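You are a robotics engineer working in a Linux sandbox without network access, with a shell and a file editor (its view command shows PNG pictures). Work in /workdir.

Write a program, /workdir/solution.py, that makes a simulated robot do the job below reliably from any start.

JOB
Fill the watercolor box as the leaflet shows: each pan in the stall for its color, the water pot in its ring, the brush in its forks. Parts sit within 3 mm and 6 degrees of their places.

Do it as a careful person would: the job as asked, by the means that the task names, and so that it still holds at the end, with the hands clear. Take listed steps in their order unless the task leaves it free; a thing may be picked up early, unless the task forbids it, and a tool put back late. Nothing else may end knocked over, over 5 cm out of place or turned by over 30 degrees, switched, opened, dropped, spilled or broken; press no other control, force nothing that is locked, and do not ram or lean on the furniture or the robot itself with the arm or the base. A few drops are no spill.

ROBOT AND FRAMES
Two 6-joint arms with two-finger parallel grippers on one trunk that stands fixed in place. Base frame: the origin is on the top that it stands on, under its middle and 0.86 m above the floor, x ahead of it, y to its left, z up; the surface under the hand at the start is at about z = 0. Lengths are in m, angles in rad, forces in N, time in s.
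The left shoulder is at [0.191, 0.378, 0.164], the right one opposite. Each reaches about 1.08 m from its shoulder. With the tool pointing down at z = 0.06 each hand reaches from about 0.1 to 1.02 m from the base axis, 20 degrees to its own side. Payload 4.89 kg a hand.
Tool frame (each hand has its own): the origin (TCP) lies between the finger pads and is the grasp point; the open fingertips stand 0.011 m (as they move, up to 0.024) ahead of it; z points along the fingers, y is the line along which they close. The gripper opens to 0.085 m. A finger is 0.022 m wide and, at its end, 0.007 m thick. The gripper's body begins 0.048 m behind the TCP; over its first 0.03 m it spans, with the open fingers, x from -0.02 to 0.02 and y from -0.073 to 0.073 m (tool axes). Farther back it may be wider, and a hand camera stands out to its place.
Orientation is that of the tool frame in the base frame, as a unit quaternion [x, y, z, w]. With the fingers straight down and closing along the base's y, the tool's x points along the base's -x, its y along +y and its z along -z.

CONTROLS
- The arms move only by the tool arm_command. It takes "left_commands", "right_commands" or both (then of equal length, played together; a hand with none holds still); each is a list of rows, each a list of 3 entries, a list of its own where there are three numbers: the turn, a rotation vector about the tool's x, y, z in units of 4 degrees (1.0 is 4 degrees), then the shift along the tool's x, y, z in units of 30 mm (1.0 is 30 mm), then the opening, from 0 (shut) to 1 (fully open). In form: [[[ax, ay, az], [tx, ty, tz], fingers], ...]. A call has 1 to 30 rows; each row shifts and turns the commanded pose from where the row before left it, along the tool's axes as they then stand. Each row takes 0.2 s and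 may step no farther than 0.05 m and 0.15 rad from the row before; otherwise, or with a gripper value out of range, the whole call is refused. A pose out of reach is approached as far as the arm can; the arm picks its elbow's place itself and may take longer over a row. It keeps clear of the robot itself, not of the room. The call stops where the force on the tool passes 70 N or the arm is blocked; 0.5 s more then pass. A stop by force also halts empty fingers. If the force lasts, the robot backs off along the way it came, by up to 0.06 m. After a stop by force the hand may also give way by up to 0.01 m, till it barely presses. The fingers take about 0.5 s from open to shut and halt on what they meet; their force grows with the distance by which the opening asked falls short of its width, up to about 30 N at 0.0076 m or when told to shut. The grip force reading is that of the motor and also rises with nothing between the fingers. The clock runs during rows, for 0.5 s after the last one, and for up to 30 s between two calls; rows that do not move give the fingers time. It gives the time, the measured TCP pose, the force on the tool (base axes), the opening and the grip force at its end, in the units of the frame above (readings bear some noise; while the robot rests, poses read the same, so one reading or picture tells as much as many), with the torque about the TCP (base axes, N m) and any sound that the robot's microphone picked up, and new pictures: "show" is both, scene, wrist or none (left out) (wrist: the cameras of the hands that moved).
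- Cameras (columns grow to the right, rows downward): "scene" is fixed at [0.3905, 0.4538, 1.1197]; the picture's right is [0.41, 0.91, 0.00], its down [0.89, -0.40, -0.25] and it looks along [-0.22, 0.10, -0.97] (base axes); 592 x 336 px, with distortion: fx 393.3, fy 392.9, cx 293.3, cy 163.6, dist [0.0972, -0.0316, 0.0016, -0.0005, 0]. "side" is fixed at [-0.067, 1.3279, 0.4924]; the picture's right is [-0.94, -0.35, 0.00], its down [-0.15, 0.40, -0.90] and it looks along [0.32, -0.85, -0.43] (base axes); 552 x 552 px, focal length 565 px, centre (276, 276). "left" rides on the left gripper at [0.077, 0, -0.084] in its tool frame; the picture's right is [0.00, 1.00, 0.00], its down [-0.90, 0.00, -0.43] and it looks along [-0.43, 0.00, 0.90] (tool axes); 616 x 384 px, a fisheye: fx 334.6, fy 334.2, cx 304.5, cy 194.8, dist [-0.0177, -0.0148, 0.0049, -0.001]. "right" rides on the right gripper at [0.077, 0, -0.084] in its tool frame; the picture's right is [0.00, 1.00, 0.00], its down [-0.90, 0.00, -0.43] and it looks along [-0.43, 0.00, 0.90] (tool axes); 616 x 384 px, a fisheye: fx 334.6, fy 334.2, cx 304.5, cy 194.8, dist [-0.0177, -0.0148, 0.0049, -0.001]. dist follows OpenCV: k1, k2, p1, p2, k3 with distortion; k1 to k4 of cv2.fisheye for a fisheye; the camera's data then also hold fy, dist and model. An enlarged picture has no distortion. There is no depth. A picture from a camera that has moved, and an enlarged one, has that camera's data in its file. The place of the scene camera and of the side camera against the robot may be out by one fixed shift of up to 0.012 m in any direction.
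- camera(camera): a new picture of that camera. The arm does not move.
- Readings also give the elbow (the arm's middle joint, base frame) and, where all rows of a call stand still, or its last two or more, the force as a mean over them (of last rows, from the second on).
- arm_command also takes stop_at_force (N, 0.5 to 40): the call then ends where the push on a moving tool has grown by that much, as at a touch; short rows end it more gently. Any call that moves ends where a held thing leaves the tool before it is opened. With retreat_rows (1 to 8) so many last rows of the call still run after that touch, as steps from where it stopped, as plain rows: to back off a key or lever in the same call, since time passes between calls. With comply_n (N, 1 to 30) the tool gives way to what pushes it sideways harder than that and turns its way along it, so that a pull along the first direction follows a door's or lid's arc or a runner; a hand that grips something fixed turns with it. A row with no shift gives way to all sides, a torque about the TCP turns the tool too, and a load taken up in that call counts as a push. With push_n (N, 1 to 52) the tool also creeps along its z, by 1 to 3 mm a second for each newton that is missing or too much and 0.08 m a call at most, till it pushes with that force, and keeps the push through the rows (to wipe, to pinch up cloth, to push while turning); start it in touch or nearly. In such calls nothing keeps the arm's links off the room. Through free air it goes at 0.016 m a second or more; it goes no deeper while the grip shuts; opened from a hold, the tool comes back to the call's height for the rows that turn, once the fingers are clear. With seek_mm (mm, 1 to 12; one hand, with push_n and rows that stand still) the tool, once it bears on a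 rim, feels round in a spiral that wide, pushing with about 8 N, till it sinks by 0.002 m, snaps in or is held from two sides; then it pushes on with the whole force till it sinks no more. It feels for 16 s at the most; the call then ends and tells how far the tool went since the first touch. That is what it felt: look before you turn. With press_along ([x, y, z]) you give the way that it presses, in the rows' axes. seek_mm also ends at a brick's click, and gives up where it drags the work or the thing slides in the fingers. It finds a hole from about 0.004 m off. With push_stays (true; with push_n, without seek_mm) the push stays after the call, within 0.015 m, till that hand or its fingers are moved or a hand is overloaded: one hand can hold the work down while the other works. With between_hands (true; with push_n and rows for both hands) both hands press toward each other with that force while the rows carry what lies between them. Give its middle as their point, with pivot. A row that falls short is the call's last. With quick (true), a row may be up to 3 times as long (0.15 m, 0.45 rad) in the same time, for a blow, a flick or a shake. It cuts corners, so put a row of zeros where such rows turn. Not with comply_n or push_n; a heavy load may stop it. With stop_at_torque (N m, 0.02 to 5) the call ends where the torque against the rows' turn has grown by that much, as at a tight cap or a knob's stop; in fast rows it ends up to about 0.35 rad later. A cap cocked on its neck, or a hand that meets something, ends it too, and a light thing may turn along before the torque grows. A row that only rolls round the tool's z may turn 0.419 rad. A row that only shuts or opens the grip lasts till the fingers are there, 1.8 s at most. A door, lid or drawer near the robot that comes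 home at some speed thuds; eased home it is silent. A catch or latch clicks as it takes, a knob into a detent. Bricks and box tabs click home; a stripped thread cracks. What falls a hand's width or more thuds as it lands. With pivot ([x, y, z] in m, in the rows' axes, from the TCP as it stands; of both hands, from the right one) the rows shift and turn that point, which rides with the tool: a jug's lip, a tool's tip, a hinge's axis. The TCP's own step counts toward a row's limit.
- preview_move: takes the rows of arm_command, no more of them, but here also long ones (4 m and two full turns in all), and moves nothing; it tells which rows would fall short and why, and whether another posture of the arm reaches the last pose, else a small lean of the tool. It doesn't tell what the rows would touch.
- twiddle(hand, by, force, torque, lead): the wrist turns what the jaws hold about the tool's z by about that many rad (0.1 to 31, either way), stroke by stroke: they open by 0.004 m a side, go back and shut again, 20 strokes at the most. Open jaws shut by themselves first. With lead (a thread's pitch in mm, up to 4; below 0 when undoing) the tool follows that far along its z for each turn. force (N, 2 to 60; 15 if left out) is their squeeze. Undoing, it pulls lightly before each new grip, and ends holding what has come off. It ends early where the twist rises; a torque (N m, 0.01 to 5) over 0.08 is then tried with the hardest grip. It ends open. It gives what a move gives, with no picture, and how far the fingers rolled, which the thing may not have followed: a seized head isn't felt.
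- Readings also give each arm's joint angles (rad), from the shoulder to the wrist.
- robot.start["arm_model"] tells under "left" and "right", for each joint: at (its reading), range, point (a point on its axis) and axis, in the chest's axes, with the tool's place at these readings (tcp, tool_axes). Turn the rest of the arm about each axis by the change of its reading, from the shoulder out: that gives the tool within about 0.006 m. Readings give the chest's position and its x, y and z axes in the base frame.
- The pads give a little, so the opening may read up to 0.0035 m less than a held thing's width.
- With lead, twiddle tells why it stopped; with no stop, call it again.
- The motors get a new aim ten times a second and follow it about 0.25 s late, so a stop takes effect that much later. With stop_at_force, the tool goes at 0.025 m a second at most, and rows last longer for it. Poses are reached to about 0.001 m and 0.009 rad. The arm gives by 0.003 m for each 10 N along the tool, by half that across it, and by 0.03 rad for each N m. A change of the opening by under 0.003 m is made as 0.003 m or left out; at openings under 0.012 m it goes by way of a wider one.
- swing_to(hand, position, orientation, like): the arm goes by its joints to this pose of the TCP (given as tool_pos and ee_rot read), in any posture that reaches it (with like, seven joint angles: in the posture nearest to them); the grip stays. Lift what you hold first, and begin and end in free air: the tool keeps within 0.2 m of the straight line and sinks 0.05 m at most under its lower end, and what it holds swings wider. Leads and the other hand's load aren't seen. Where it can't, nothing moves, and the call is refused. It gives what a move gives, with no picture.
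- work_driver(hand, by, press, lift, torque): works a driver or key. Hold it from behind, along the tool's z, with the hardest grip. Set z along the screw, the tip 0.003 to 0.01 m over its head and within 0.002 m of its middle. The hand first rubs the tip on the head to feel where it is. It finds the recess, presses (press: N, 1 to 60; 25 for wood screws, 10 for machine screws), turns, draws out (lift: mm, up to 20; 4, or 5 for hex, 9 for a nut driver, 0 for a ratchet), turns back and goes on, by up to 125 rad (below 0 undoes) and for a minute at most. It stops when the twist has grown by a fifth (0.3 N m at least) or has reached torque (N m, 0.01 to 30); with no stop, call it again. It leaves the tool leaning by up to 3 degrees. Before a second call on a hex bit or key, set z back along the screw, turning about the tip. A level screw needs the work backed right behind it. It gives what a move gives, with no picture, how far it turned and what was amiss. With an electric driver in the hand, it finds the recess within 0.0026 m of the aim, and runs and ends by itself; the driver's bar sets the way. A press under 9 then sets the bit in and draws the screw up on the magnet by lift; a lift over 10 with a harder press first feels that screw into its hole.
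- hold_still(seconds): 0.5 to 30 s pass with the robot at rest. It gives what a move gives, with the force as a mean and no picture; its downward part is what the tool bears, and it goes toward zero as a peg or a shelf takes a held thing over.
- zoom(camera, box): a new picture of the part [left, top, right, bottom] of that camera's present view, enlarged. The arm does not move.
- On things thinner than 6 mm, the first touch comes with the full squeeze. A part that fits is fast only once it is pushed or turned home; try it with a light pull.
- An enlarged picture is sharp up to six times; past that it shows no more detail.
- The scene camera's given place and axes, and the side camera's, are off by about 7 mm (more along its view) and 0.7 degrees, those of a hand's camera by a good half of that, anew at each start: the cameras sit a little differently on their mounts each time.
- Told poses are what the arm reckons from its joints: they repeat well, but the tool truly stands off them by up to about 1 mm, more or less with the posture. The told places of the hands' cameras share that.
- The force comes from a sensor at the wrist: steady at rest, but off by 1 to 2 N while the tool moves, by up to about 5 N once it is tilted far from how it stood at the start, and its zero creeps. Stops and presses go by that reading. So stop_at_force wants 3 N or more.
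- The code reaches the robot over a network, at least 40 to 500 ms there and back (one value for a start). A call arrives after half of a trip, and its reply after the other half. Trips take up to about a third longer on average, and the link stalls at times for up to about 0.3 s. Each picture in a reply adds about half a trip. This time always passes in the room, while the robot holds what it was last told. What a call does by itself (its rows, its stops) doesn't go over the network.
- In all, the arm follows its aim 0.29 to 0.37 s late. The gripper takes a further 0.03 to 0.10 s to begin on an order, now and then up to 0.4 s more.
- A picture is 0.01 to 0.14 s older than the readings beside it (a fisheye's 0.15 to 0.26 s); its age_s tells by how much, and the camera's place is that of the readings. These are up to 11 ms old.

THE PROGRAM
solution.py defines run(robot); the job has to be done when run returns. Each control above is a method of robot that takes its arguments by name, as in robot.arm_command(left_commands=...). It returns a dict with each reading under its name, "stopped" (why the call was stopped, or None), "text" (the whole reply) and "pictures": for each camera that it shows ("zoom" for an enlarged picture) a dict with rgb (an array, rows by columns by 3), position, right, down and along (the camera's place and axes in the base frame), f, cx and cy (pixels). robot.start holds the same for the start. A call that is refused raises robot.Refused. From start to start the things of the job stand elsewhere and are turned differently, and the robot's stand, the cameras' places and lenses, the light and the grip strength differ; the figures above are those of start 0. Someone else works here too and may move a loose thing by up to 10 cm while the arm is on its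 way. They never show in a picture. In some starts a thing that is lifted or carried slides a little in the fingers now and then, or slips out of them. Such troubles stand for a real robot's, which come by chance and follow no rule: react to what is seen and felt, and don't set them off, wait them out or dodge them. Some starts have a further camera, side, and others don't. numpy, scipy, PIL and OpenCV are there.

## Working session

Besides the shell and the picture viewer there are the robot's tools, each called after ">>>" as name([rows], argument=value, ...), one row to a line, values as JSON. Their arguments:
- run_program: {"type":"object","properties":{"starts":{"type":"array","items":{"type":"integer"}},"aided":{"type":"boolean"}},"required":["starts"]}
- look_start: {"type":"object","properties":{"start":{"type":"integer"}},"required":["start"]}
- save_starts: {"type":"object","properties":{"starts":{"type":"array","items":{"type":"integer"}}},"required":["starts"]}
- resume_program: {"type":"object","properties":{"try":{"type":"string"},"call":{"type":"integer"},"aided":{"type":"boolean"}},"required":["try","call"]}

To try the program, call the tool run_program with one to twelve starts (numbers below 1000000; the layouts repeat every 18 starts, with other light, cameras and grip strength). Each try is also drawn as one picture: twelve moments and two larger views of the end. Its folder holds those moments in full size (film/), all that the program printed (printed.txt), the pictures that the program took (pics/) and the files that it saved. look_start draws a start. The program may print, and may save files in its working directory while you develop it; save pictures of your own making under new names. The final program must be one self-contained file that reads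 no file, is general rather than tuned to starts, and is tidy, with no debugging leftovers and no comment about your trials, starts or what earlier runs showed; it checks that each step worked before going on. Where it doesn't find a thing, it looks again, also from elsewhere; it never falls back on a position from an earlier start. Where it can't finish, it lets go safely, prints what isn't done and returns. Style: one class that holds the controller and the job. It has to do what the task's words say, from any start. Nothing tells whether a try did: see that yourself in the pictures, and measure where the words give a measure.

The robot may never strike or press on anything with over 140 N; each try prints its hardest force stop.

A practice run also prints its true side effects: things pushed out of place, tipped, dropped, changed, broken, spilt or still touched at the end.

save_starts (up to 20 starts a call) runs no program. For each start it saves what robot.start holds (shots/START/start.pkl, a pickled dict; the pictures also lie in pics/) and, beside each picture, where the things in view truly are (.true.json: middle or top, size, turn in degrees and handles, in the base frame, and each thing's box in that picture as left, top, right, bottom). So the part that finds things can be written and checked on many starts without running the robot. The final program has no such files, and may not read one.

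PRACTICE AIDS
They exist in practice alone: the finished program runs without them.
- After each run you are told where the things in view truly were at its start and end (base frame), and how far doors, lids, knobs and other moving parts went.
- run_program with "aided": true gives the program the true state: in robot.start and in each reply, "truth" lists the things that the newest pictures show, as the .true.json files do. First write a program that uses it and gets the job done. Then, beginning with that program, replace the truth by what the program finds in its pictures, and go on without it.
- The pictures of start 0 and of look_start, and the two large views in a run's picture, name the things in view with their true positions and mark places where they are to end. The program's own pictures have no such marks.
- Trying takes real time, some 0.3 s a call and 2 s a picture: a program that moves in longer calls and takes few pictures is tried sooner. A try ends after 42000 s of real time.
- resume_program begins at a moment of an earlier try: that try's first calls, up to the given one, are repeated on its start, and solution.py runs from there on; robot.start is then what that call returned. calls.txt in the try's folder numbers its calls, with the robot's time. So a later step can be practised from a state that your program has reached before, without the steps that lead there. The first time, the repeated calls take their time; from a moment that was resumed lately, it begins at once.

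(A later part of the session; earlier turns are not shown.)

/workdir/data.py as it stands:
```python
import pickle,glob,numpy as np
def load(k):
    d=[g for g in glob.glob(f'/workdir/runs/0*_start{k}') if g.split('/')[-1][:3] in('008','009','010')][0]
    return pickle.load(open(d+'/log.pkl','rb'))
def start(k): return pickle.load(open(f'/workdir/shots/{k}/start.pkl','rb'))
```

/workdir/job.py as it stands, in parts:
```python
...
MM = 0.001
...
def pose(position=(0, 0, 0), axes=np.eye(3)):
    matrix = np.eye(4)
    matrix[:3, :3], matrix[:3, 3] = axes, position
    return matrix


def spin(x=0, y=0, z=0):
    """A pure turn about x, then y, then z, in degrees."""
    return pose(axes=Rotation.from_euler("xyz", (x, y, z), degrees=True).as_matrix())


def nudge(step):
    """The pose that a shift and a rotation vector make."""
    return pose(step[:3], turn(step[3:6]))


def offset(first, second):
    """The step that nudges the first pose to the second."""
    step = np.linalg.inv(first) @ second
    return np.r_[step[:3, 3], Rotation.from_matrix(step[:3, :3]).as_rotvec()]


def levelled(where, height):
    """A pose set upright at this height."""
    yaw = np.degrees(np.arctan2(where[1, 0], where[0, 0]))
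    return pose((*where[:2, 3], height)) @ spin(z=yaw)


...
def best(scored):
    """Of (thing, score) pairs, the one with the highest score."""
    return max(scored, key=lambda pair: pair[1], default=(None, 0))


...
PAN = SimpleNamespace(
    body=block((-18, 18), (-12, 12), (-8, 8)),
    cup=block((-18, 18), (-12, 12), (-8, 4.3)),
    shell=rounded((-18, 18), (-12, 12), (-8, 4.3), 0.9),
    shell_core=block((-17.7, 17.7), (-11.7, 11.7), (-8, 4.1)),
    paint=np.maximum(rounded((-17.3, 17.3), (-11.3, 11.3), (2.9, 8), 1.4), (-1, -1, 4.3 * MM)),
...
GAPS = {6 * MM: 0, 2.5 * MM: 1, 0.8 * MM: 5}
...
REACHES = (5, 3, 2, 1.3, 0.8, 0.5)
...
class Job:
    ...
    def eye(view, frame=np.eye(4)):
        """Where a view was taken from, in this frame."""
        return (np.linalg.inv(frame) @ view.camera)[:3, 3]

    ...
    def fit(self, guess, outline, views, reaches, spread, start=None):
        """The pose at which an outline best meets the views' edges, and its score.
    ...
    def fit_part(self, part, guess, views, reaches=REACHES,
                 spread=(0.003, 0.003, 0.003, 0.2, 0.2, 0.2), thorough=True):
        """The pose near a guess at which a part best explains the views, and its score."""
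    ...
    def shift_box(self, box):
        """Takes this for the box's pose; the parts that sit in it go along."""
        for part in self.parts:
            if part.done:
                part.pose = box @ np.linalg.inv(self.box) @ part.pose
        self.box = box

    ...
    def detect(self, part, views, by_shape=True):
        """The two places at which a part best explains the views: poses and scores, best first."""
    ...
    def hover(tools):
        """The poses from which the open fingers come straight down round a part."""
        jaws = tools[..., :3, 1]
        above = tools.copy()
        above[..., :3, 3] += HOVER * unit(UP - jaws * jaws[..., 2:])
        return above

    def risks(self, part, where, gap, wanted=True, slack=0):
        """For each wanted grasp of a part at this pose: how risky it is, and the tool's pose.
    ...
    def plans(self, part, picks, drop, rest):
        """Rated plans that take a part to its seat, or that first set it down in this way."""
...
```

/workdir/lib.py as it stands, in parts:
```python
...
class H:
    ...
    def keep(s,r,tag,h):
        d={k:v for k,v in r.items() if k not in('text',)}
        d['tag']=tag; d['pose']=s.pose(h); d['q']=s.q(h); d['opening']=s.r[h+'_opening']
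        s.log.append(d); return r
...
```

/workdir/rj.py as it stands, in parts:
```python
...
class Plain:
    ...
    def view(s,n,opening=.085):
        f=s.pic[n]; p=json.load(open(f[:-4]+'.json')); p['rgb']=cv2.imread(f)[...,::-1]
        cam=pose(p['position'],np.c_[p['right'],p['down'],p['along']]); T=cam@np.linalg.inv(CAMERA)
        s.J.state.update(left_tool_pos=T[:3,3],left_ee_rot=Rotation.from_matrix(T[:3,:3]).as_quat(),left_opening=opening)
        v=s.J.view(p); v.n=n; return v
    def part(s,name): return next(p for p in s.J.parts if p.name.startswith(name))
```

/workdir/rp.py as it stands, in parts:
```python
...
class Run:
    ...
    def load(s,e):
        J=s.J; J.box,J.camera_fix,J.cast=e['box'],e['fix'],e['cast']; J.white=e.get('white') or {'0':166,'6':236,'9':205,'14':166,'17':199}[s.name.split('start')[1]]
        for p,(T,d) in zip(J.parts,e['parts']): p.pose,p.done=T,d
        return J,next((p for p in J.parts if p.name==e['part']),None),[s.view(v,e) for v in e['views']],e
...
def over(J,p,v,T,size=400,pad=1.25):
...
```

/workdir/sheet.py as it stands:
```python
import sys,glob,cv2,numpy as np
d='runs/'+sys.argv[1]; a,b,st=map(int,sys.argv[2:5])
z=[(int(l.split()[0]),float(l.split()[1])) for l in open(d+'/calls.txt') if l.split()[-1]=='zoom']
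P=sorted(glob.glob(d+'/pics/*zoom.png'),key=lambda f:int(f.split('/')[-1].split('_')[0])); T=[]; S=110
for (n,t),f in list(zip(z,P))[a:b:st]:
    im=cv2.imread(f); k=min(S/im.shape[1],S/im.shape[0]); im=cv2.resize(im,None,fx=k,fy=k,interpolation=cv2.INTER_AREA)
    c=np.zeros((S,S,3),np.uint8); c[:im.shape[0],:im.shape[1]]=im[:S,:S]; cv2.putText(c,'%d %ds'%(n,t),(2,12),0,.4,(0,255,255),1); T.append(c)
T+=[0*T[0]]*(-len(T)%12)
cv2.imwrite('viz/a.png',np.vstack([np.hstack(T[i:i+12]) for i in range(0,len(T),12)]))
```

View /workdir/viz/a.png

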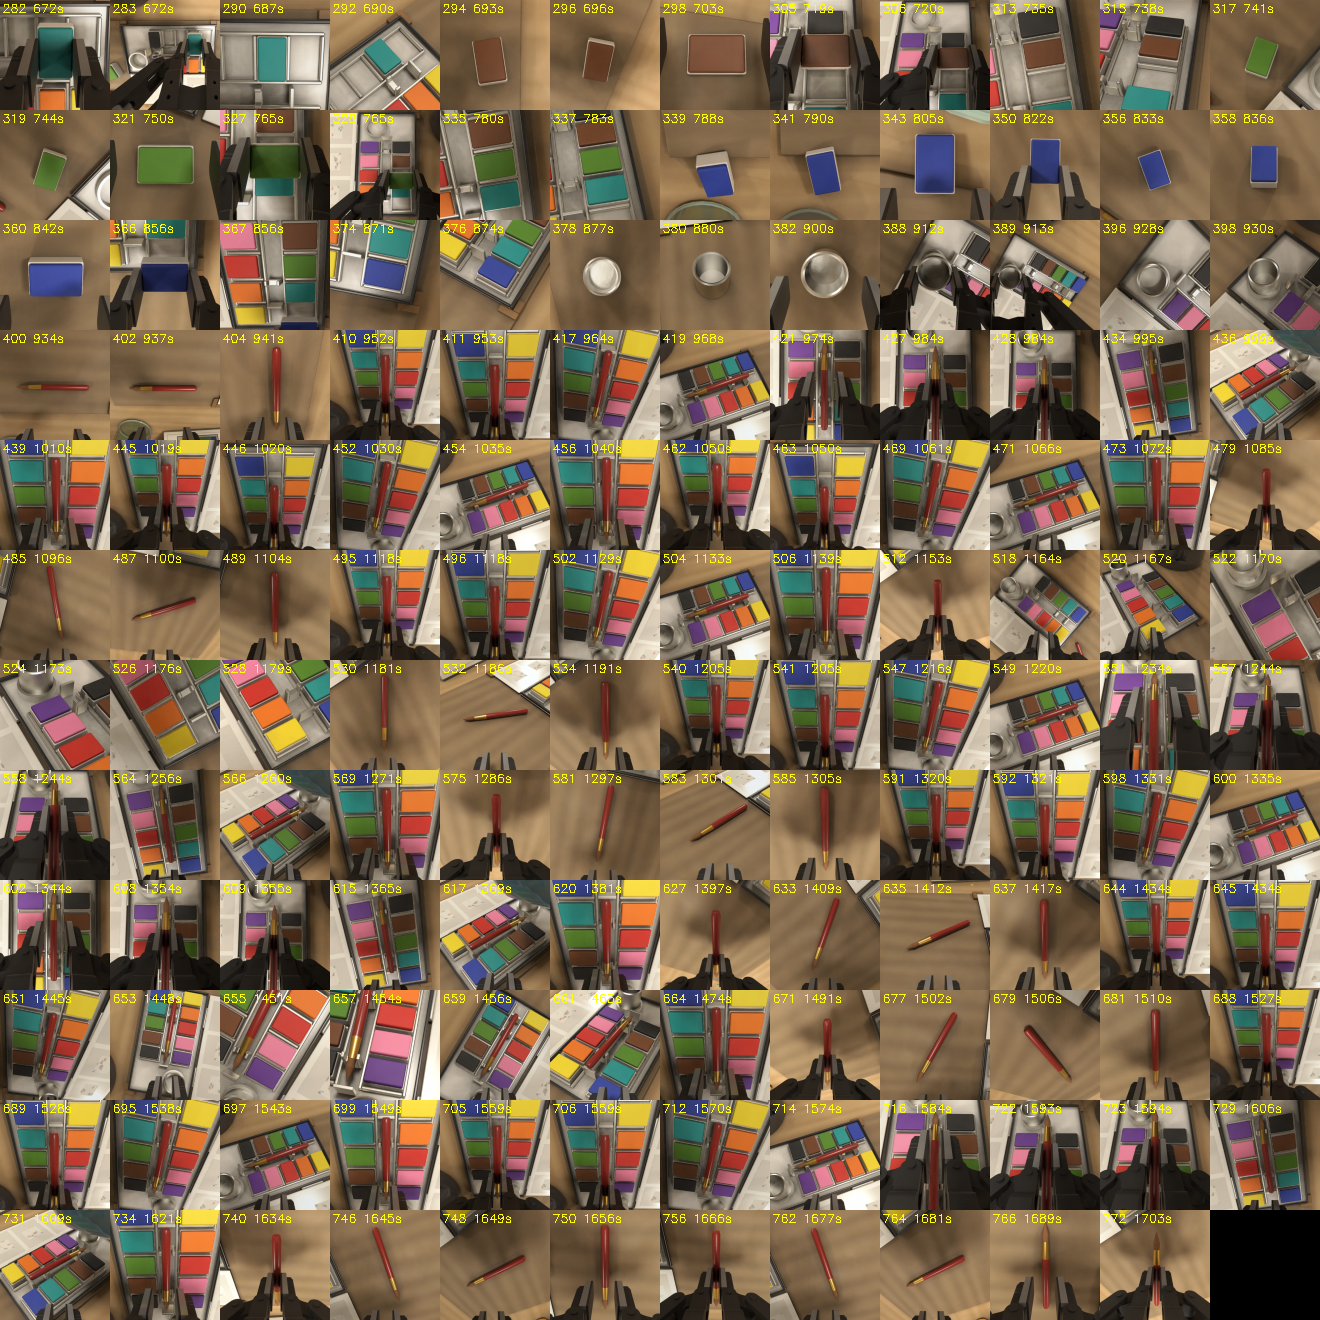

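```bash
cd /workdir && export OMP_NUM_THREADS=1 OPENBLAS_NUM_THREADS=1 && cat > r250.py <<'E'
from rj import *
R=Plain(sys.argv[1]); J=R.J; B0=J.box.copy()
print('box',J.box[:3,3]*1000,'fix',offset(np.eye(4),J.camera_fix)*1000,'joints',J.joint_errors*1000)
# track_box views: a zoom that directly follows a zoom
T=[n for n in R.z if n-1 in R.z]
for n in T:
    v=R.view(n,.024)
    b,s=J.fit(J.box,J.box_outline,[v],(2,1,.5),(0.0007,0.0007,0.0003,0.002,0.002,0.004))
    b2,s2=J.fit(J.box,J.box_outline,[v],(5,3,2,1,.5),(0.003,0.003,0.0003,0.002,0.002,0.02))
    print(n,'%.2f'%s,(offset(B0,b)*1000)[[0,1,5]],'| wide %.2f'%s2,(offset(B0,b2)*1000)[[0,1,5]])
    if s>.5: J.shift_box(levelled(b,J.box[2,3]))
E
python r250.py 022_start250
```

```text
box [230.13 520.71  11.97] fix [ 2.1   1.46  0.64  0.97 -1.6  -2.01] joints [ 0.37  0.37 -0.28 -0.42]
46 0.82 [ 0.49 -0.74  0.39] | wide 0.83 [ 0.54 -0.8   0.92]
67 0.62 [-0.18 -1.07  0.25] | wide 0.64 [-0.24 -1.11  0.63]
105 0.86 [ 0.58 -0.09  2.25] | wide 0.87 [0.65 0.05 1.04]
127 0.61 [ 0.52 -0.09  2.1 ] | wide 0.95 [ 0.54 -2.65  1.21]
149 0.36 [ 0.9  -0.11  1.9 ] | wide 0.44 [ 0.94 -1.86  3.9 ]
167 0.36 [ 1.41 -0.58 -0.4 ] | wide 0.36 [ 1.48 -0.84 -1.83]
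190 0.57 [ 1.38 -0.15  1.26] | wide 0.70 [ 1.39 -2.87  0.95]
209 0.67 [ 2.17  0.17 -1.23] | wide 0.60 [ 2.2  -3.14 -2.44]
227 0.22 [ 2.02  0.62 -2.81] | wide 0.38 [ 1.87 -4.71 -4.99]
245 0.55 [ 2.15  0.17 -3.92] | wide 0.78 [ 2.15 -4.12 -5.32]
283 0.52 [ 2.18 -0.12 -4.6 ] | wide 0.60 [ 2.12 -3.88 -4.77]
306 0.59 [ 2.34  0.26 -4.48] | wide 0.85 [ 2.23 -2.58 -3.12]
328 0.39 [ 2.28  0.42 -4.41] | wide 0.82 [ 2.09 -2.84 -1.14]
367 0.53 [ 1.33  0.26 -3.14] | wide 0.58 [ 1.31 -3.45 -2.82]
389 0.34 [ 2.64 -0.05 -2.16] | wide 0.72 [ 2.73 -3.01 -0.57]
411 0.61 [ 1.72  0.26 -1.38] | wide 0.76 [ 1.72 -3.46 -0.56]
428 0.46 [ 2.64  0.62 -2.03] | wide 0.71 [ 2.76 -2.5  -3.27]
446 0.47 [ 0.87  0.16 -0.03] | wide 0.62 [ 0.76 -0.91 -0.75]
463 0.61 [ 0.78 -0.63 -0.87] | wide 0.59 [ 0.69 -0.64 -1.47]
496 0.57 [ 0.34 -0.69 -0.49] | wide 0.77 [ 0.29 -3.58 -0.84]
541 0.56 [ 0.47 -0.52 -0.  ] | wide 0.73 [ 0.39 -3.41 -0.79]
558 0.46 [ 1.05 -0.61  1.63] | wide 0.71 [ 1.49 -2.7  -1.1 ]
592 0.57 [-0.35 -0.38  1.53] | wide 0.78 [-0.49 -3.28 -0.52]
609 0.44 [ 0.43 -0.17  0.68] | wide 0.73 [ 0.59 -2.44 -2.4 ]
645 0.59 [-0.12 -0.61  1.06] | wide 0.76 [-0.17 -3.21 -0.47]
689 0.57 [-0.19 -0.51  1.38] | wide 0.82 [-0.29 -3.25  0.26]
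706 0.62 [-0.16 -0.51  1.88] | wide 0.80 [-0.27 -3.18  0.68]
723 0.48 [ 0.35 -0.8   2.56] | wide 0.70 [ 0.59 -2.69  0.33]
```

```bash
cd /workdir && export OMP_NUM_THREADS=1 OPENBLAS_NUM_THREADS=1 && sed -n 95,135p runs/022_start250/calls.txt | awk '{printf "%s:%s%s  ", $1,$2,($4=="zoom"?"z":"")} END{print ""}'; python - <<'E'
from rj import *
R=Plain('022_start250'); Z=[n for n in R.z if 94<=n<=137]; print(Z); T=[]
for n in Z:
    im=cv2.imread(R.pic[n]); k=min(320/im.shape[1],320/im.shape[0]); im=cv2.resize(im,None,fx=k,fy=k,interpolation=cv2.INTER_AREA)
    c=np.zeros((320,320,3),np.uint8); c[:im.shape[0],:im.shape[1]]=im[:320,:320]; cv2.putText(c,str(n),(2,16),0,.6,(0,255,255),2); T.append(c)
T+=[0*T[0]]*(-len(T)%4)
cv2.imwrite('viz/a.png',np.vstack([np.hstack(T[i:i+4]) for i in range(0,len(T),4)]))
E
```

```text
95:269.6  96:269.8z  97:276.6  98:276.8z  99:278.4  100:281.4  101:283.5  102:285.6  103:289.6  104:289.8z  105:290.2z  106:292.9  107:294.9  108:306.4  109:307.8  110:310.0  111:311.8  112:312.2z  113:314.7  114:314.9z  115:319.4  116:319.6z  117:322.1  118:322.4z  119:325.0  120:325.2z  121:326.7  122:329.7  123:331.9  124:333.9  125:338.6  126:339.0z  127:339.4z  128:342.2  129:344.1  130:347.9  131:349.4  132:351.6  133:354.2  134:354.4z  135:356.9  
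[94, 96, 98, 104, 105, 112, 114, 116, 118, 120, 126, 127, 134, 136]
```

View /workdir/viz/a.png

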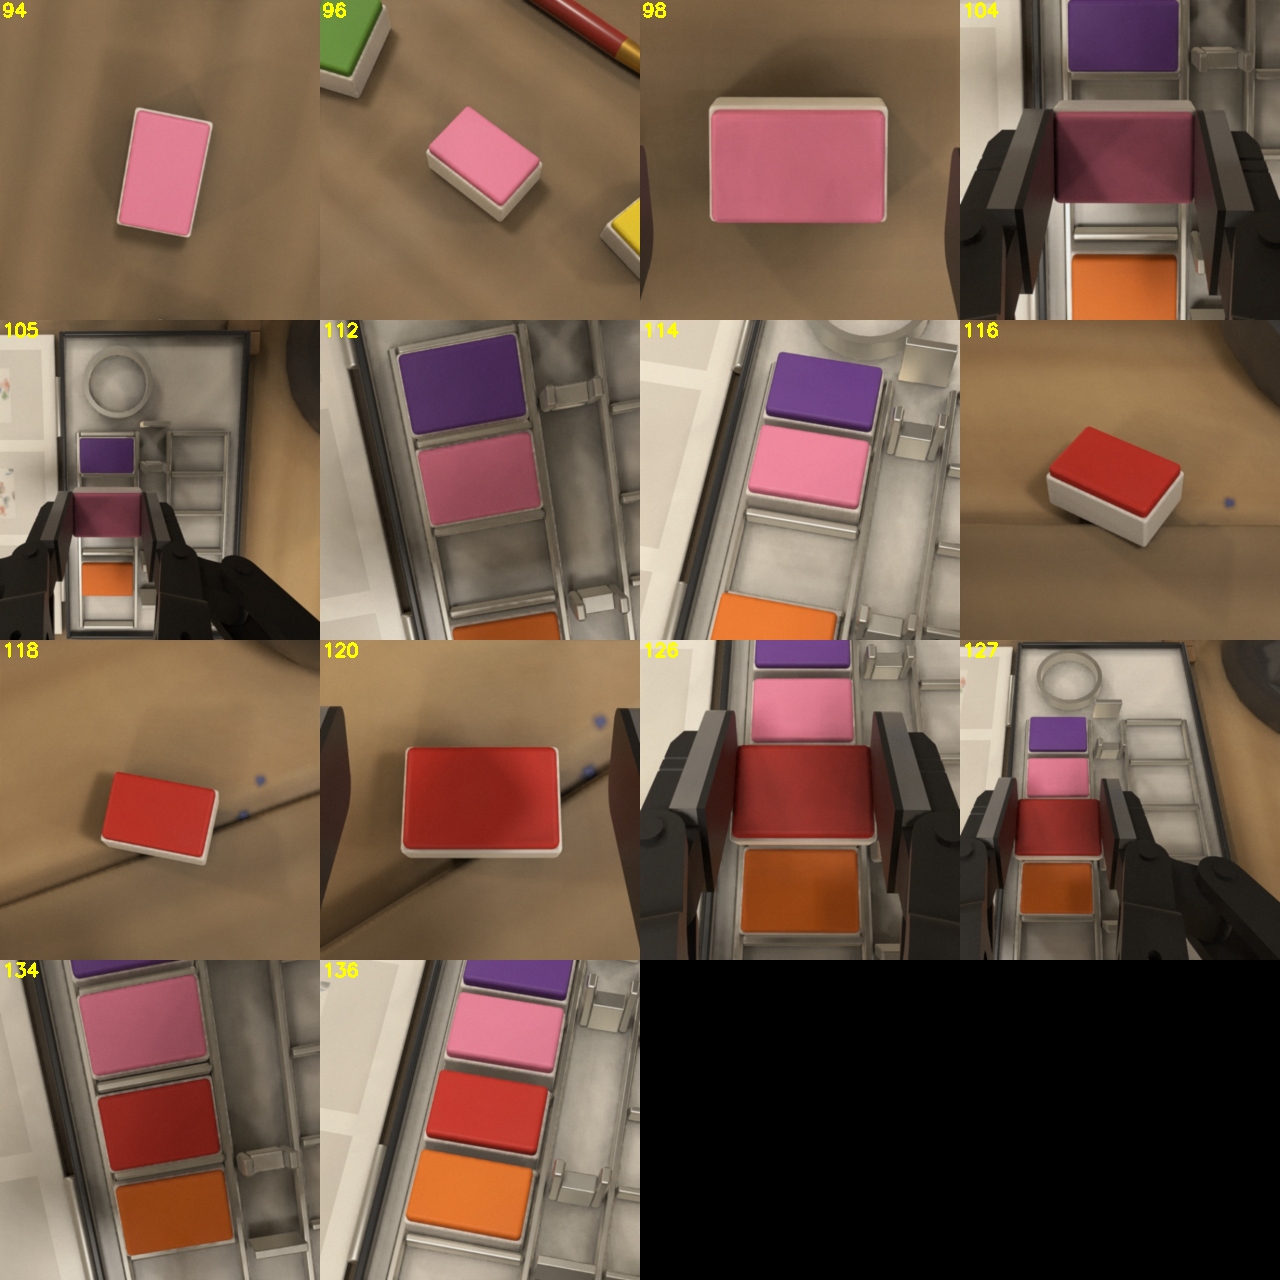

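```bash
cd /workdir && export OMP_NUM_THREADS=1 OPENBLAS_NUM_THREADS=1 && python - <<'E'
from rj import *
from rp import over
R=Plain('022_start250'); J=R.J
J.box=J.box@nudge(np.r_[.00058,-.00009,0,0,0,.00225])
def rel(p,T): 
    S=np.linalg.inv(J.box@p.seat)@T
    if S[0,0]<0: S=S@spin(z=180)
    o=offset(np.eye(4),S); return np.r_[o[:3]*1000,np.degrees(o[3:])]
for name,ns in (('purple',(53,55)),('purple',(112,114)),('pink',(112,114)),('red',(134,136))):
    p=R.part(name); ns=[n for n in ns if n in R.z]
    if not ns: continue
    V=[R.view(n,.04) for n in ns]; T,s=best(J.fit_part(p,J.box@p.seat,V,r) for r in(REACHES,REACHES[3:])); print(name,ns,'%.2f'%s,rel(p,T))
# pink before pick
p=R.part('pink'); V=[R.view(94),R.view(96)]; (T,s)=best(J.detect(p,V)); print('lying',T[:3,3]*1000,np.degrees(np.arccos(T[2,2])),s)
v=R.view(98,.048); T2,s=J.fit_part(p,T,[v],REACHES[2:],(0.0007,0.0007,0.0003,0.02,0.02,0.02)); print('last look',offset(T,T2)*1000,s)
tool=J.tool(); print('hover in part frame',(np.linalg.inv(T2)@tool).round(3))
take=tool.copy(); take[:3,3]-=J.hover(tool)[:3,3]-tool[:3,3]
hold=np.linalg.inv(take)@T2; print('hold',hold[:3,3]*1000)
v=R.view(104,.036); t=J.tool(); g=t@hold; print('guess vs seat',rel(p,g))
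J.held=True; jaws=np.abs(hold[1,:3]); ims=[]
for reaches,shift,twist in ((REACHES[2:],.0012,.01),(REACHES,.003,.01),(REACHES,.004,.15)):
    T3,s=J.fit_part(p,g,[v],reaches,np.r_[shift*(1-jaws)+.0005*jaws,.012+twist*jaws]); print('%.2f'%s,rel(p,T3)); ims.append(over(J,p,v,T3,420))
cv2.imwrite('viz/a.png',np.hstack(ims)[...,::-1])
E
```

```text
purple [112, 114] 0.99 [-0.05 -1.85  0.23  1.53  0.13 -0.45]
pink [112, 114] 1.00 [-0.2  -2.68  0.58  0.1   0.2  -0.07]
red [134, 136] 0.99 [ 0.28 -1.09  0.05  1.16  0.25 -0.23]
lying [279.26 299.55  15.57] 0.506240886237634 1.0
last look [-0.4  -0.43  0.24  0.74 -1.56  0.26] 1.0
hover in part frame [[-0.    1.    0.01  0.  ]
 [ 0.94  0.    0.34 -0.  ]
 [ 0.34  0.01 -0.94  0.06]
 [ 0.    0.    0.    1.  ]]
hold [-4.   -1.1  23.02]
guess vs seat [ 0.05  0.58 37.05 -0.06 -0.63 -0.58]
0.73 [-0.41  0.1  37.29  0.37 -0.6  -0.53]
0.82 [-0.19  0.07 37.36  0.38 -0.59 -0.51]
0.73 [-0.44  0.06 37.41  0.51 -0.6  -0.53]
```

View /workdir/viz/a.png

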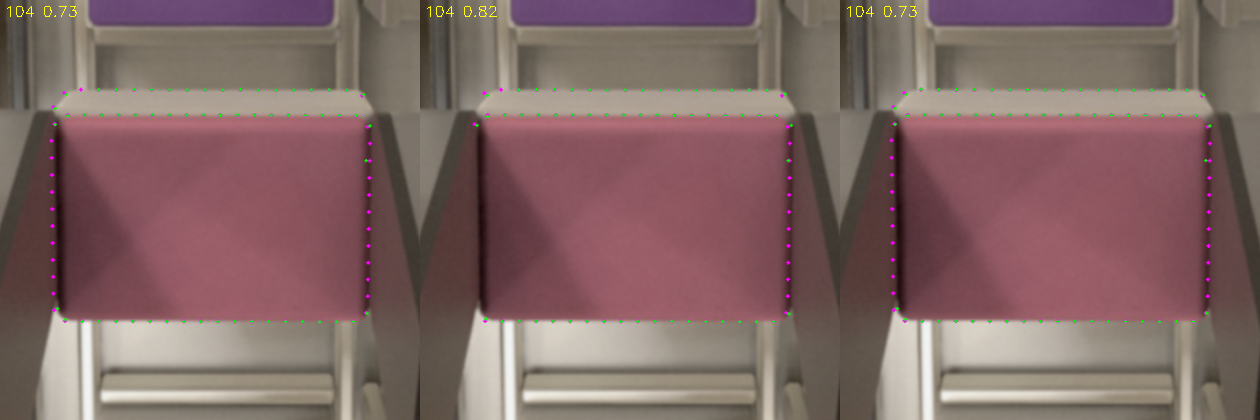

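```bash
cd /workdir && export OMP_NUM_THREADS=1 OPENBLAS_NUM_THREADS=1 && cat > tb1.py <<'E'
from rj import *
from multiprocessing import Pool
def work(name):
    R=Plain(name); J=R.J; B0=J.box.copy(); out=[]
    L=[l.split() for l in open('runs/%s/calls.txt'%name)]; t={int(l[0]):float(l[1]) for l in L}
    T=[n for n in R.z if n-1 in R.z]
    for k,n in enumerate(T):
        for p in J.parts[:min(k,11)]: p.pose,p.done=J.box@p.seat,True
        v=R.view(n,.024); row={}
        nxt=next((m for m in R.z if m>n),None); seek=(nxt-n==7, t[n+3]-t[n+2]) if nxt else (False,0)
        for d in (0,(0,3),(0,-3),(3,0),(-3,0),(0,5),(0,-2)):
            g=J.box@pose(MM*np.r_[d,0]) if d else J.box
            a=J.fit(g,J.box_outline,[v],(2,1,.5),(0.0007,0.0007,0.0003,0.002,0.002,0.004))
            b=J.fit(g,J.box_outline,[v],(5,3,2,1,.5),(0.003,0.003,0.0003,0.002,0.002,0.01))
            row[d]=[(s,(offset(J.box,x)*1000)[[0,1,5]]) for x,s in(a,b)]
            if not d: keep=best([a,(b[0],b[1]-.06)])
        if keep[1]>.5: J.shift_box(levelled(keep[0],J.box[2,3]))
        out.append((name[-3:],n,row,(offset(B0,J.box)*1000)[[0,1,5]],seek))
    return out
if __name__=='__main__':
    N=[g[5:] for g in sorted(glob.glob('runs/02[12]_*'))]
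    pickle.dump(sum(Pool(2).map(work,N,1),[]),open('tb1.pkl','wb'))
E
time python tb1.py && python - <<'E'
import pickle,numpy as np
np.set_printoptions(precision=2,suppress=True,linewidth=200)
D=pickle.load(open('tb1.pkl','rb')); print(len(D))
print('wide wins undisturbed:')
for r,n,row,cum,seek in D:
    a,b=row[0]
    if b[0]-.06>a[0]: print(' ',r,n,'%.2f'%a[0],a[1],'%.2f'%b[0],b[1])
print('narrow score',np.quantile([d[2][0][0][0] for d in D],[0,.05,.25,.5]))
for d in list(D[0][2])[1:]:
    e=[];e0=[]
    for r,n,row,cum,seek in D:
        a,b=row[d]; k=b if b[0]-.06>a[0] else a; ref=row[0][0][1][:2]
        e.append(np.linalg.norm((k[1][:2] if max(a[0],b[0]-.06)>.5 else np.array(d))-ref)); e0.append(np.linalg.norm((a[1][:2] if a[0]>.5 else np.array(d))-ref))
    print(d,'recovered: both %.2f narrow only %.2f'%(np.mean(np.array(e)<.8),np.mean(np.array(e0)<.8)))
from itertools import groupby
for r,g in groupby(D,key=lambda d:d[0]):
    g=list(g); print(r,'end',g[-1][3],'seeks',[(d[1],round(d[4][1],1)) for d in g if d[4][1]>2.5])
E
```

```text
306
wide wins undisturbed:
  230 131 0.51 [ 0.36 -0.47  0.91] 0.58 [ 0.41 -0.74  2.87]
  231 169 0.53 [ 0.17 -0.46  1.45] 0.62 [ 0.23 -0.98  3.46]
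  231 336 0.75 [ 1.28 -1.14 -0.71] 0.85 [ 1.72 -1.2  -1.  ]
  234 167 0.40 [ 0.25 -0.61  1.24] 0.53 [ 0.3  -0.89  4.82]
  235 146 0.36 [ 0.13 -0.78 -0.33] 0.53 [ 0.32 -1.03  0.44]
  236 151 0.67 [-0.11 -0.5   1.06] 0.78 [-0.3  -0.76 -1.24]
  239 108 0.70 [ 0.24 -0.06  0.44] 0.78 [ 0.34  0.07 -2.24]
  239 168 0.36 [ 0.63 -0.27 -0.18] 0.60 [ 1.82 -0.99  2.49]
  239 189 0.53 [ 0.55 -0.31 -1.57] 0.64 [ 0.6   1.14 -2.44]
  239 207 0.24 [0.05 0.31 0.11] 0.67 [-2.71  0.38 -0.91]
  239 269 0.76 [-1.72  1.09 -0.02] 0.84 [-1.96  1.34 -0.65]
  239 329 0.58 [-0.74 -0.3  -1.57] 0.70 [-1.48 -0.4  -3.98]
  241 255 0.61 [-0.52 -0.15 -2.31] 0.71 [-0.61 -0.63 -5.01]
  245 336 0.61 [-0.5 -0.  -2.1] 0.71 [-0.54 -0.74 -4.13]
  246 218 0.71 [-0.78  0.78  0.93] 0.77 [-0.89  0.88  0.86]
  248 156 0.18 [ 0.12 -0.12 -1.22] 0.33 [ 0.13 -1.57 -1.95]
  250 127 0.61 [-0.06  0.   -0.15] 0.95 [-0.04 -2.56 -0.97]
  250 190 0.70 [ 0.85 -0.4  -0.06] 0.80 [ 0.87 -1.07 -0.38]
  250 446 0.57 [-0.9  -0.47 -3.14] 0.80 [-1.78 -1.02  0.48]
  252 130 0.49 [ 0.21 -0.25  1.06] 0.56 [ 0.26 -1.19  2.  ]
  253 209 0.53 [1.38 0.24 0.25] 0.74 [ 2.34  0.64 -4.24]
narrow score [0.18 0.53 0.7  0.81]
(0, 3) recovered: both 0.85 narrow only 0.03
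(0, -3) recovered: both 0.83 narrow only 0.01
(3, 0) recovered: both 0.87 narrow only 0.02
(-3, 0) recovered: both 0.87 narrow only 0.02
(0, 5) recovered: both 0.58 narrow only 0.00
(0, -2) recovered: both 0.82 narrow only 0.45
230 end [ 0.66 -0.41  1.45] seeks []
231 end [ 1.16 -1.1   1.41] seeks [(314, 10.0)]
232 end [ 0.04 -0.63  0.6 ] seeks []
233 end [-0.42 -0.01  1.12] seeks []
234 end [-0.06 -0.76  2.71] seeks []
235 end [0.25 0.11 1.56] seeks []
236 end [-0.42 -0.86  0.7 ] seeks []
237 end [ 0.44 -0.86  0.4 ] seeks []
238 end [ 0.32 -0.13  0.36] seeks []
239 end [-1.28 -0.46  1.25] seeks [(108, 7.9), (146, 9.7), (189, 9.8), (207, 7.0), (225, 6.1), (247, 6.8), (269, 9.6), (307, 7.8), (350, 5.4)]
240 end [ 0.09 -1.09  0.13] seeks [(487, 4.4)]
241 end [ 0.65 -0.37  1.37] seeks []
242 end [0.42 0.2  1.05] seeks []
243 end [ 0.17  0.27 -0.51] seeks []
244 end [-0.17 -1.03  2.41] seeks []
245 end [-0.14 -0.93  3.44] seeks []
246 end [-0.26  0.19 -1.28] seeks []
247 end [-0.15 -0.06  0.25] seeks []
248 end [-0.14 -0.05 -0.18] seeks []
249 end [ 0.17 -1.11  4.31] seeks []
250 end [ 0.37 -2.92  2.71] seeks [(105, 11.5), (127, 3.8), (149, 18.0), (167, 6.4), (190, 7.9), (209, 7.2), (227, 4.8), (245, 4.7), (283, 4.7), (306, 4.7), (328, 4.9), (367, 4.8), (389, 5.0)]
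251 end [ 0.22 -0.71  2.6 ] seeks []
252 end [ 0.15  0.37 -0.23] seeks []
253 end [ 1.13 -0.2  -4.  ] seeks [(273, 9.3)]
real	2m12.437s
user	4m8.226s
sys	0m1.632s
```

```bash
cd /workdir && export OMP_NUM_THREADS=1 OPENBLAS_NUM_THREADS=1 && python - <<'E'
import pickle,numpy as np
D=[d for d in pickle.load(open('tb1.pkl','rb')) if d[0] not in('239','250','253','231')]
for doubt in(.06,.1,.12,.15,.2):
    fa=[np.linalg.norm(d[2][0][1][1][:2]-d[2][0][0][1][:2]) for d in D if d[2][0][1][0]-doubt>max(.5,d[2][0][0][0])]
    e=[]
    for d in D:
        for k in((0,3),(0,-3),(3,0),(-3,0)):
            a,b=d[2][k]; w=b if b[0]-doubt>a[0] else a
            e.append(max(a[0],b[0]-doubt)>.5 and np.linalg.norm(w[1][:2]-d[2][0][0][1][:2])<.8)
    print(doubt,'false jumps',np.round(fa,1),'recovered %.2f'%np.mean(e))
E
python sheet.py 022_start243 8 68 1; cp viz/a.png viz/b.png; python sheet.py 022_start244 8 92 1; python -c "
import cv2,numpy as np
cv2.imwrite('viz/a.png',np.vstack([cv2.imread('viz/b.png'),np.full((12,1320,3),255,np.uint8),cv2.imread('viz/a.png')]))"
```

```text
0.06 false jumps [0.3 0.3 0.5 0.7 0.2] recovered 0.86
0.1 false jumps [0.3 0.7] recovered 0.81
0.12 false jumps [] recovered 0.79
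0.15 false jumps [] recovered 0.75
0.2 false jumps [] recovered 0.64
```

View /workdir/viz/a.png

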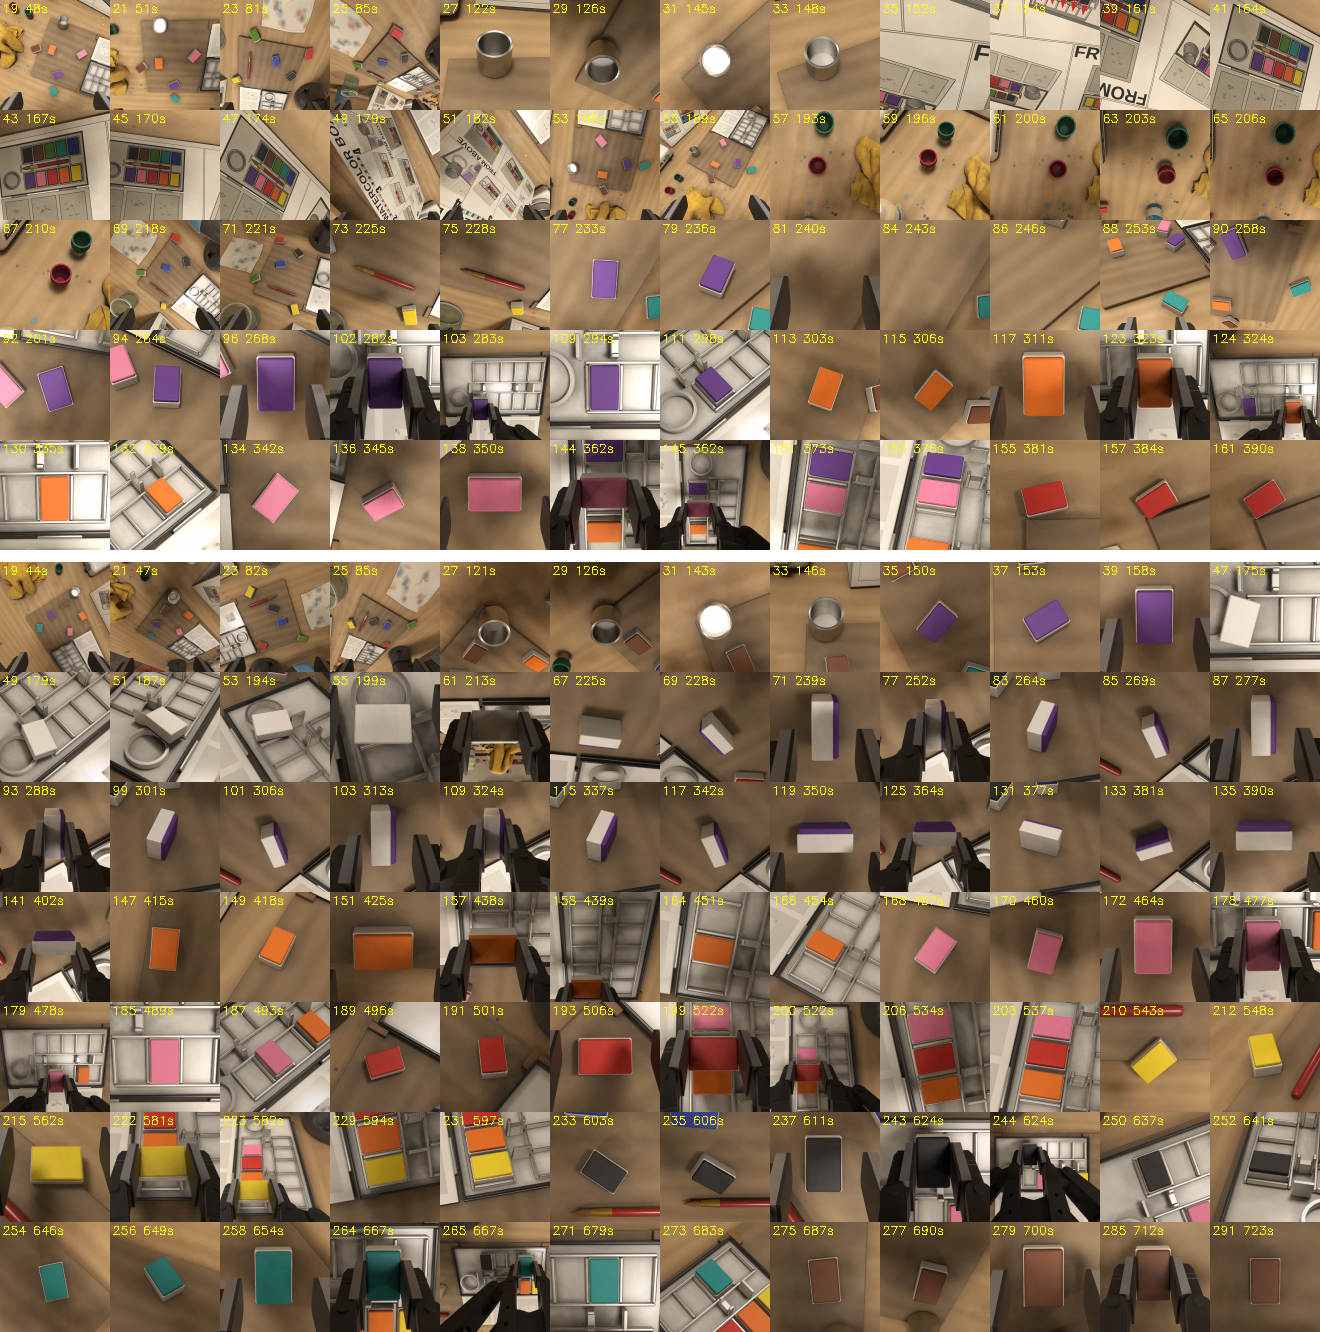

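```bash
cd /workdir && export OMP_NUM_THREADS=1 OPENBLAS_NUM_THREADS=1 && python sheet.py 022_start244 92 170 1
```

```text
(no output)
```

View /workdir/viz/a.png

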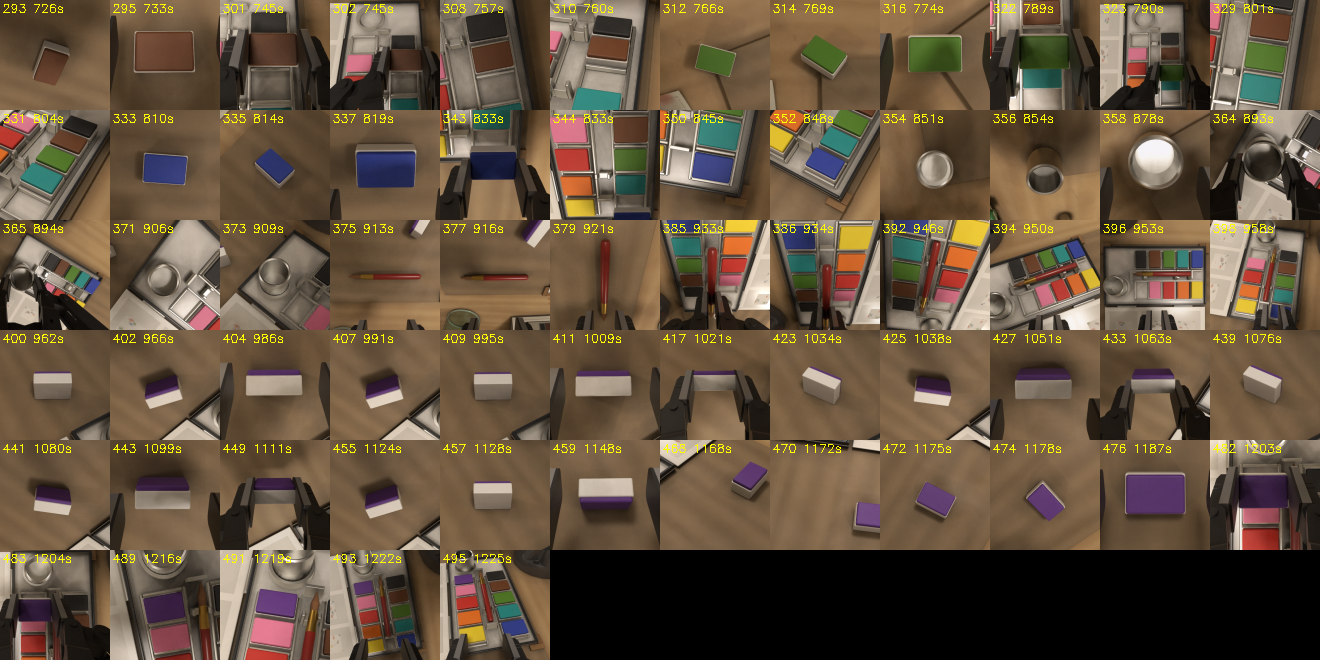

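```bash
cd /workdir && export OMP_NUM_THREADS=1 OPENBLAS_NUM_THREADS=1 && cat > r244.py <<'E'
from rj import *
import time
R=Plain('022_start244'); J=R.J
truth=[(.398,.341,-139),(.383,.707,5),(.195,.378,-44),(.303,.672,-25),(.269,.78,-149),(.259,.269,175),(.191,.757,-39),(.163,.212,-35),(.337,.794,95),(.317,.283,-33)]
for c,(x,y,a) in zip('yellow orange red pink purple blue teal green brown black'.split(),truth): R.part(c).pose=pose((x,y,.016))@spin(z=a+90)
R.part('water').pose=pose((.394,.807,.025)); R.part('brush').pose=pose((.356,.308,.0125))
p=R.part('purple'); p.pose=None
def show(T): return '%s x%s z%s'%((T[:3,3]*1000).round(),T[:3,0].round(2),T[:3,2].round(2))
if __name__=='__main__':
  P=[]
  for ns in((67,69),(83,85),(99,101),(115,117),(131,133),(400,402),(423,425),(455,457)):
    V=[R.view(n) for n in ns]; p.pose=None; T,s=best(J.detect(p,V)); p.pose,p.score=T,s; P.append(T); print(ns,'%.2f'%s,show(T))
    picks=[(gap,*J.risks(p,p.pose,gap)) for gap in GAPS]
    print('   takeable',[int(np.isfinite(t).sum()) for _,t,_ in picks])
    for rest in PAN.stages:
        pl,r=best(J.plans(p,picks,PAN.drop,rest)); print('   ',rest[2,:3].round(),'%.1f'%r,pl.final)
  pickle.dump(P,open('p244.pkl','wb'))
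E
python r244.py
```

```text
(67, 69) 0.96 [280. 361.  20.] x[-1.    0.02  0.01] z[0.02 1.   0.  ]
   takeable [4835, 4755, 4716]
    [0. 0. 1.] -inf True
    [0. 1. 0.] -15.8 False
    [-1.  0.  0.] -7.3 False
(83, 85) 1.00 [280. 361.  20.] x[ 0.49  0.87 -0.  ] z[-0.87  0.49 -0.  ]
   takeable [5000, 4899, 4867]
    [0. 0. 1.] -inf True
    [0. 1. 0.] -15.4 False
    [-1.  0.  0.] -6.5 False
(99, 101) 1.00 [280. 360.  20.] x[0.5  0.86 0.  ] z[-0.86  0.5  -0.  ]
   takeable [4960, 4865, 4831]
    [0. 0. 1.] -inf True
    [0. 1. 0.] -15.4 False
    [-1.  0.  0.] -6.5 False
(115, 117) 1.00 [281. 361.  20.] x[0.5  0.87 0.  ] z[-0.87  0.5  -0.  ]
   takeable [5014, 4925, 4883]
    [0. 0. 1.] -inf True
    [0. 1. 0.] -15.4 False
    [-1.  0.  0.] -6.5 False
(131, 133) 0.95 [281. 361.  20.] x[-0.87  0.5   0.  ] z[-0.5  -0.87  0.01]
   takeable [4657, 4583, 4544]
    [0. 0. 1.] -inf True
    [0. 1. 0.] -15.4 False
    [-1.  0.  0.] -7.1 False
(400, 402) 0.99 [281. 360.  20.] x[-0.87  0.5   0.  ] z[-0.5  -0.87  0.02]
   takeable [4618, 4539, 4514]
    [0. 0. 1.] -inf True
    [0. 1. 0.] -15.4 False
    [-1.  0.  0.] -7.1 False
(423, 425) 0.98 [281. 340.  20.] x[-0.5   0.87 -0.  ] z[-0.87 -0.5   0.01]
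   takeable [4172, 4111, 4093]
    [0. 0. 1.] -inf True
    [0. 1. 0.] -15.5 False
    [-1.  0.  0.] -5.7 False
(455, 457) 0.99 [281. 339.  20.] x[-0.87  0.49  0.  ] z[-0.49 -0.87  0.02]
   takeable [4880, 4795, 4763]
    [0. 0. 1.] -5.5 False
    [0. 1. 0.] -15.4 False
    [-1.  0.  0.] -7.2 False
```

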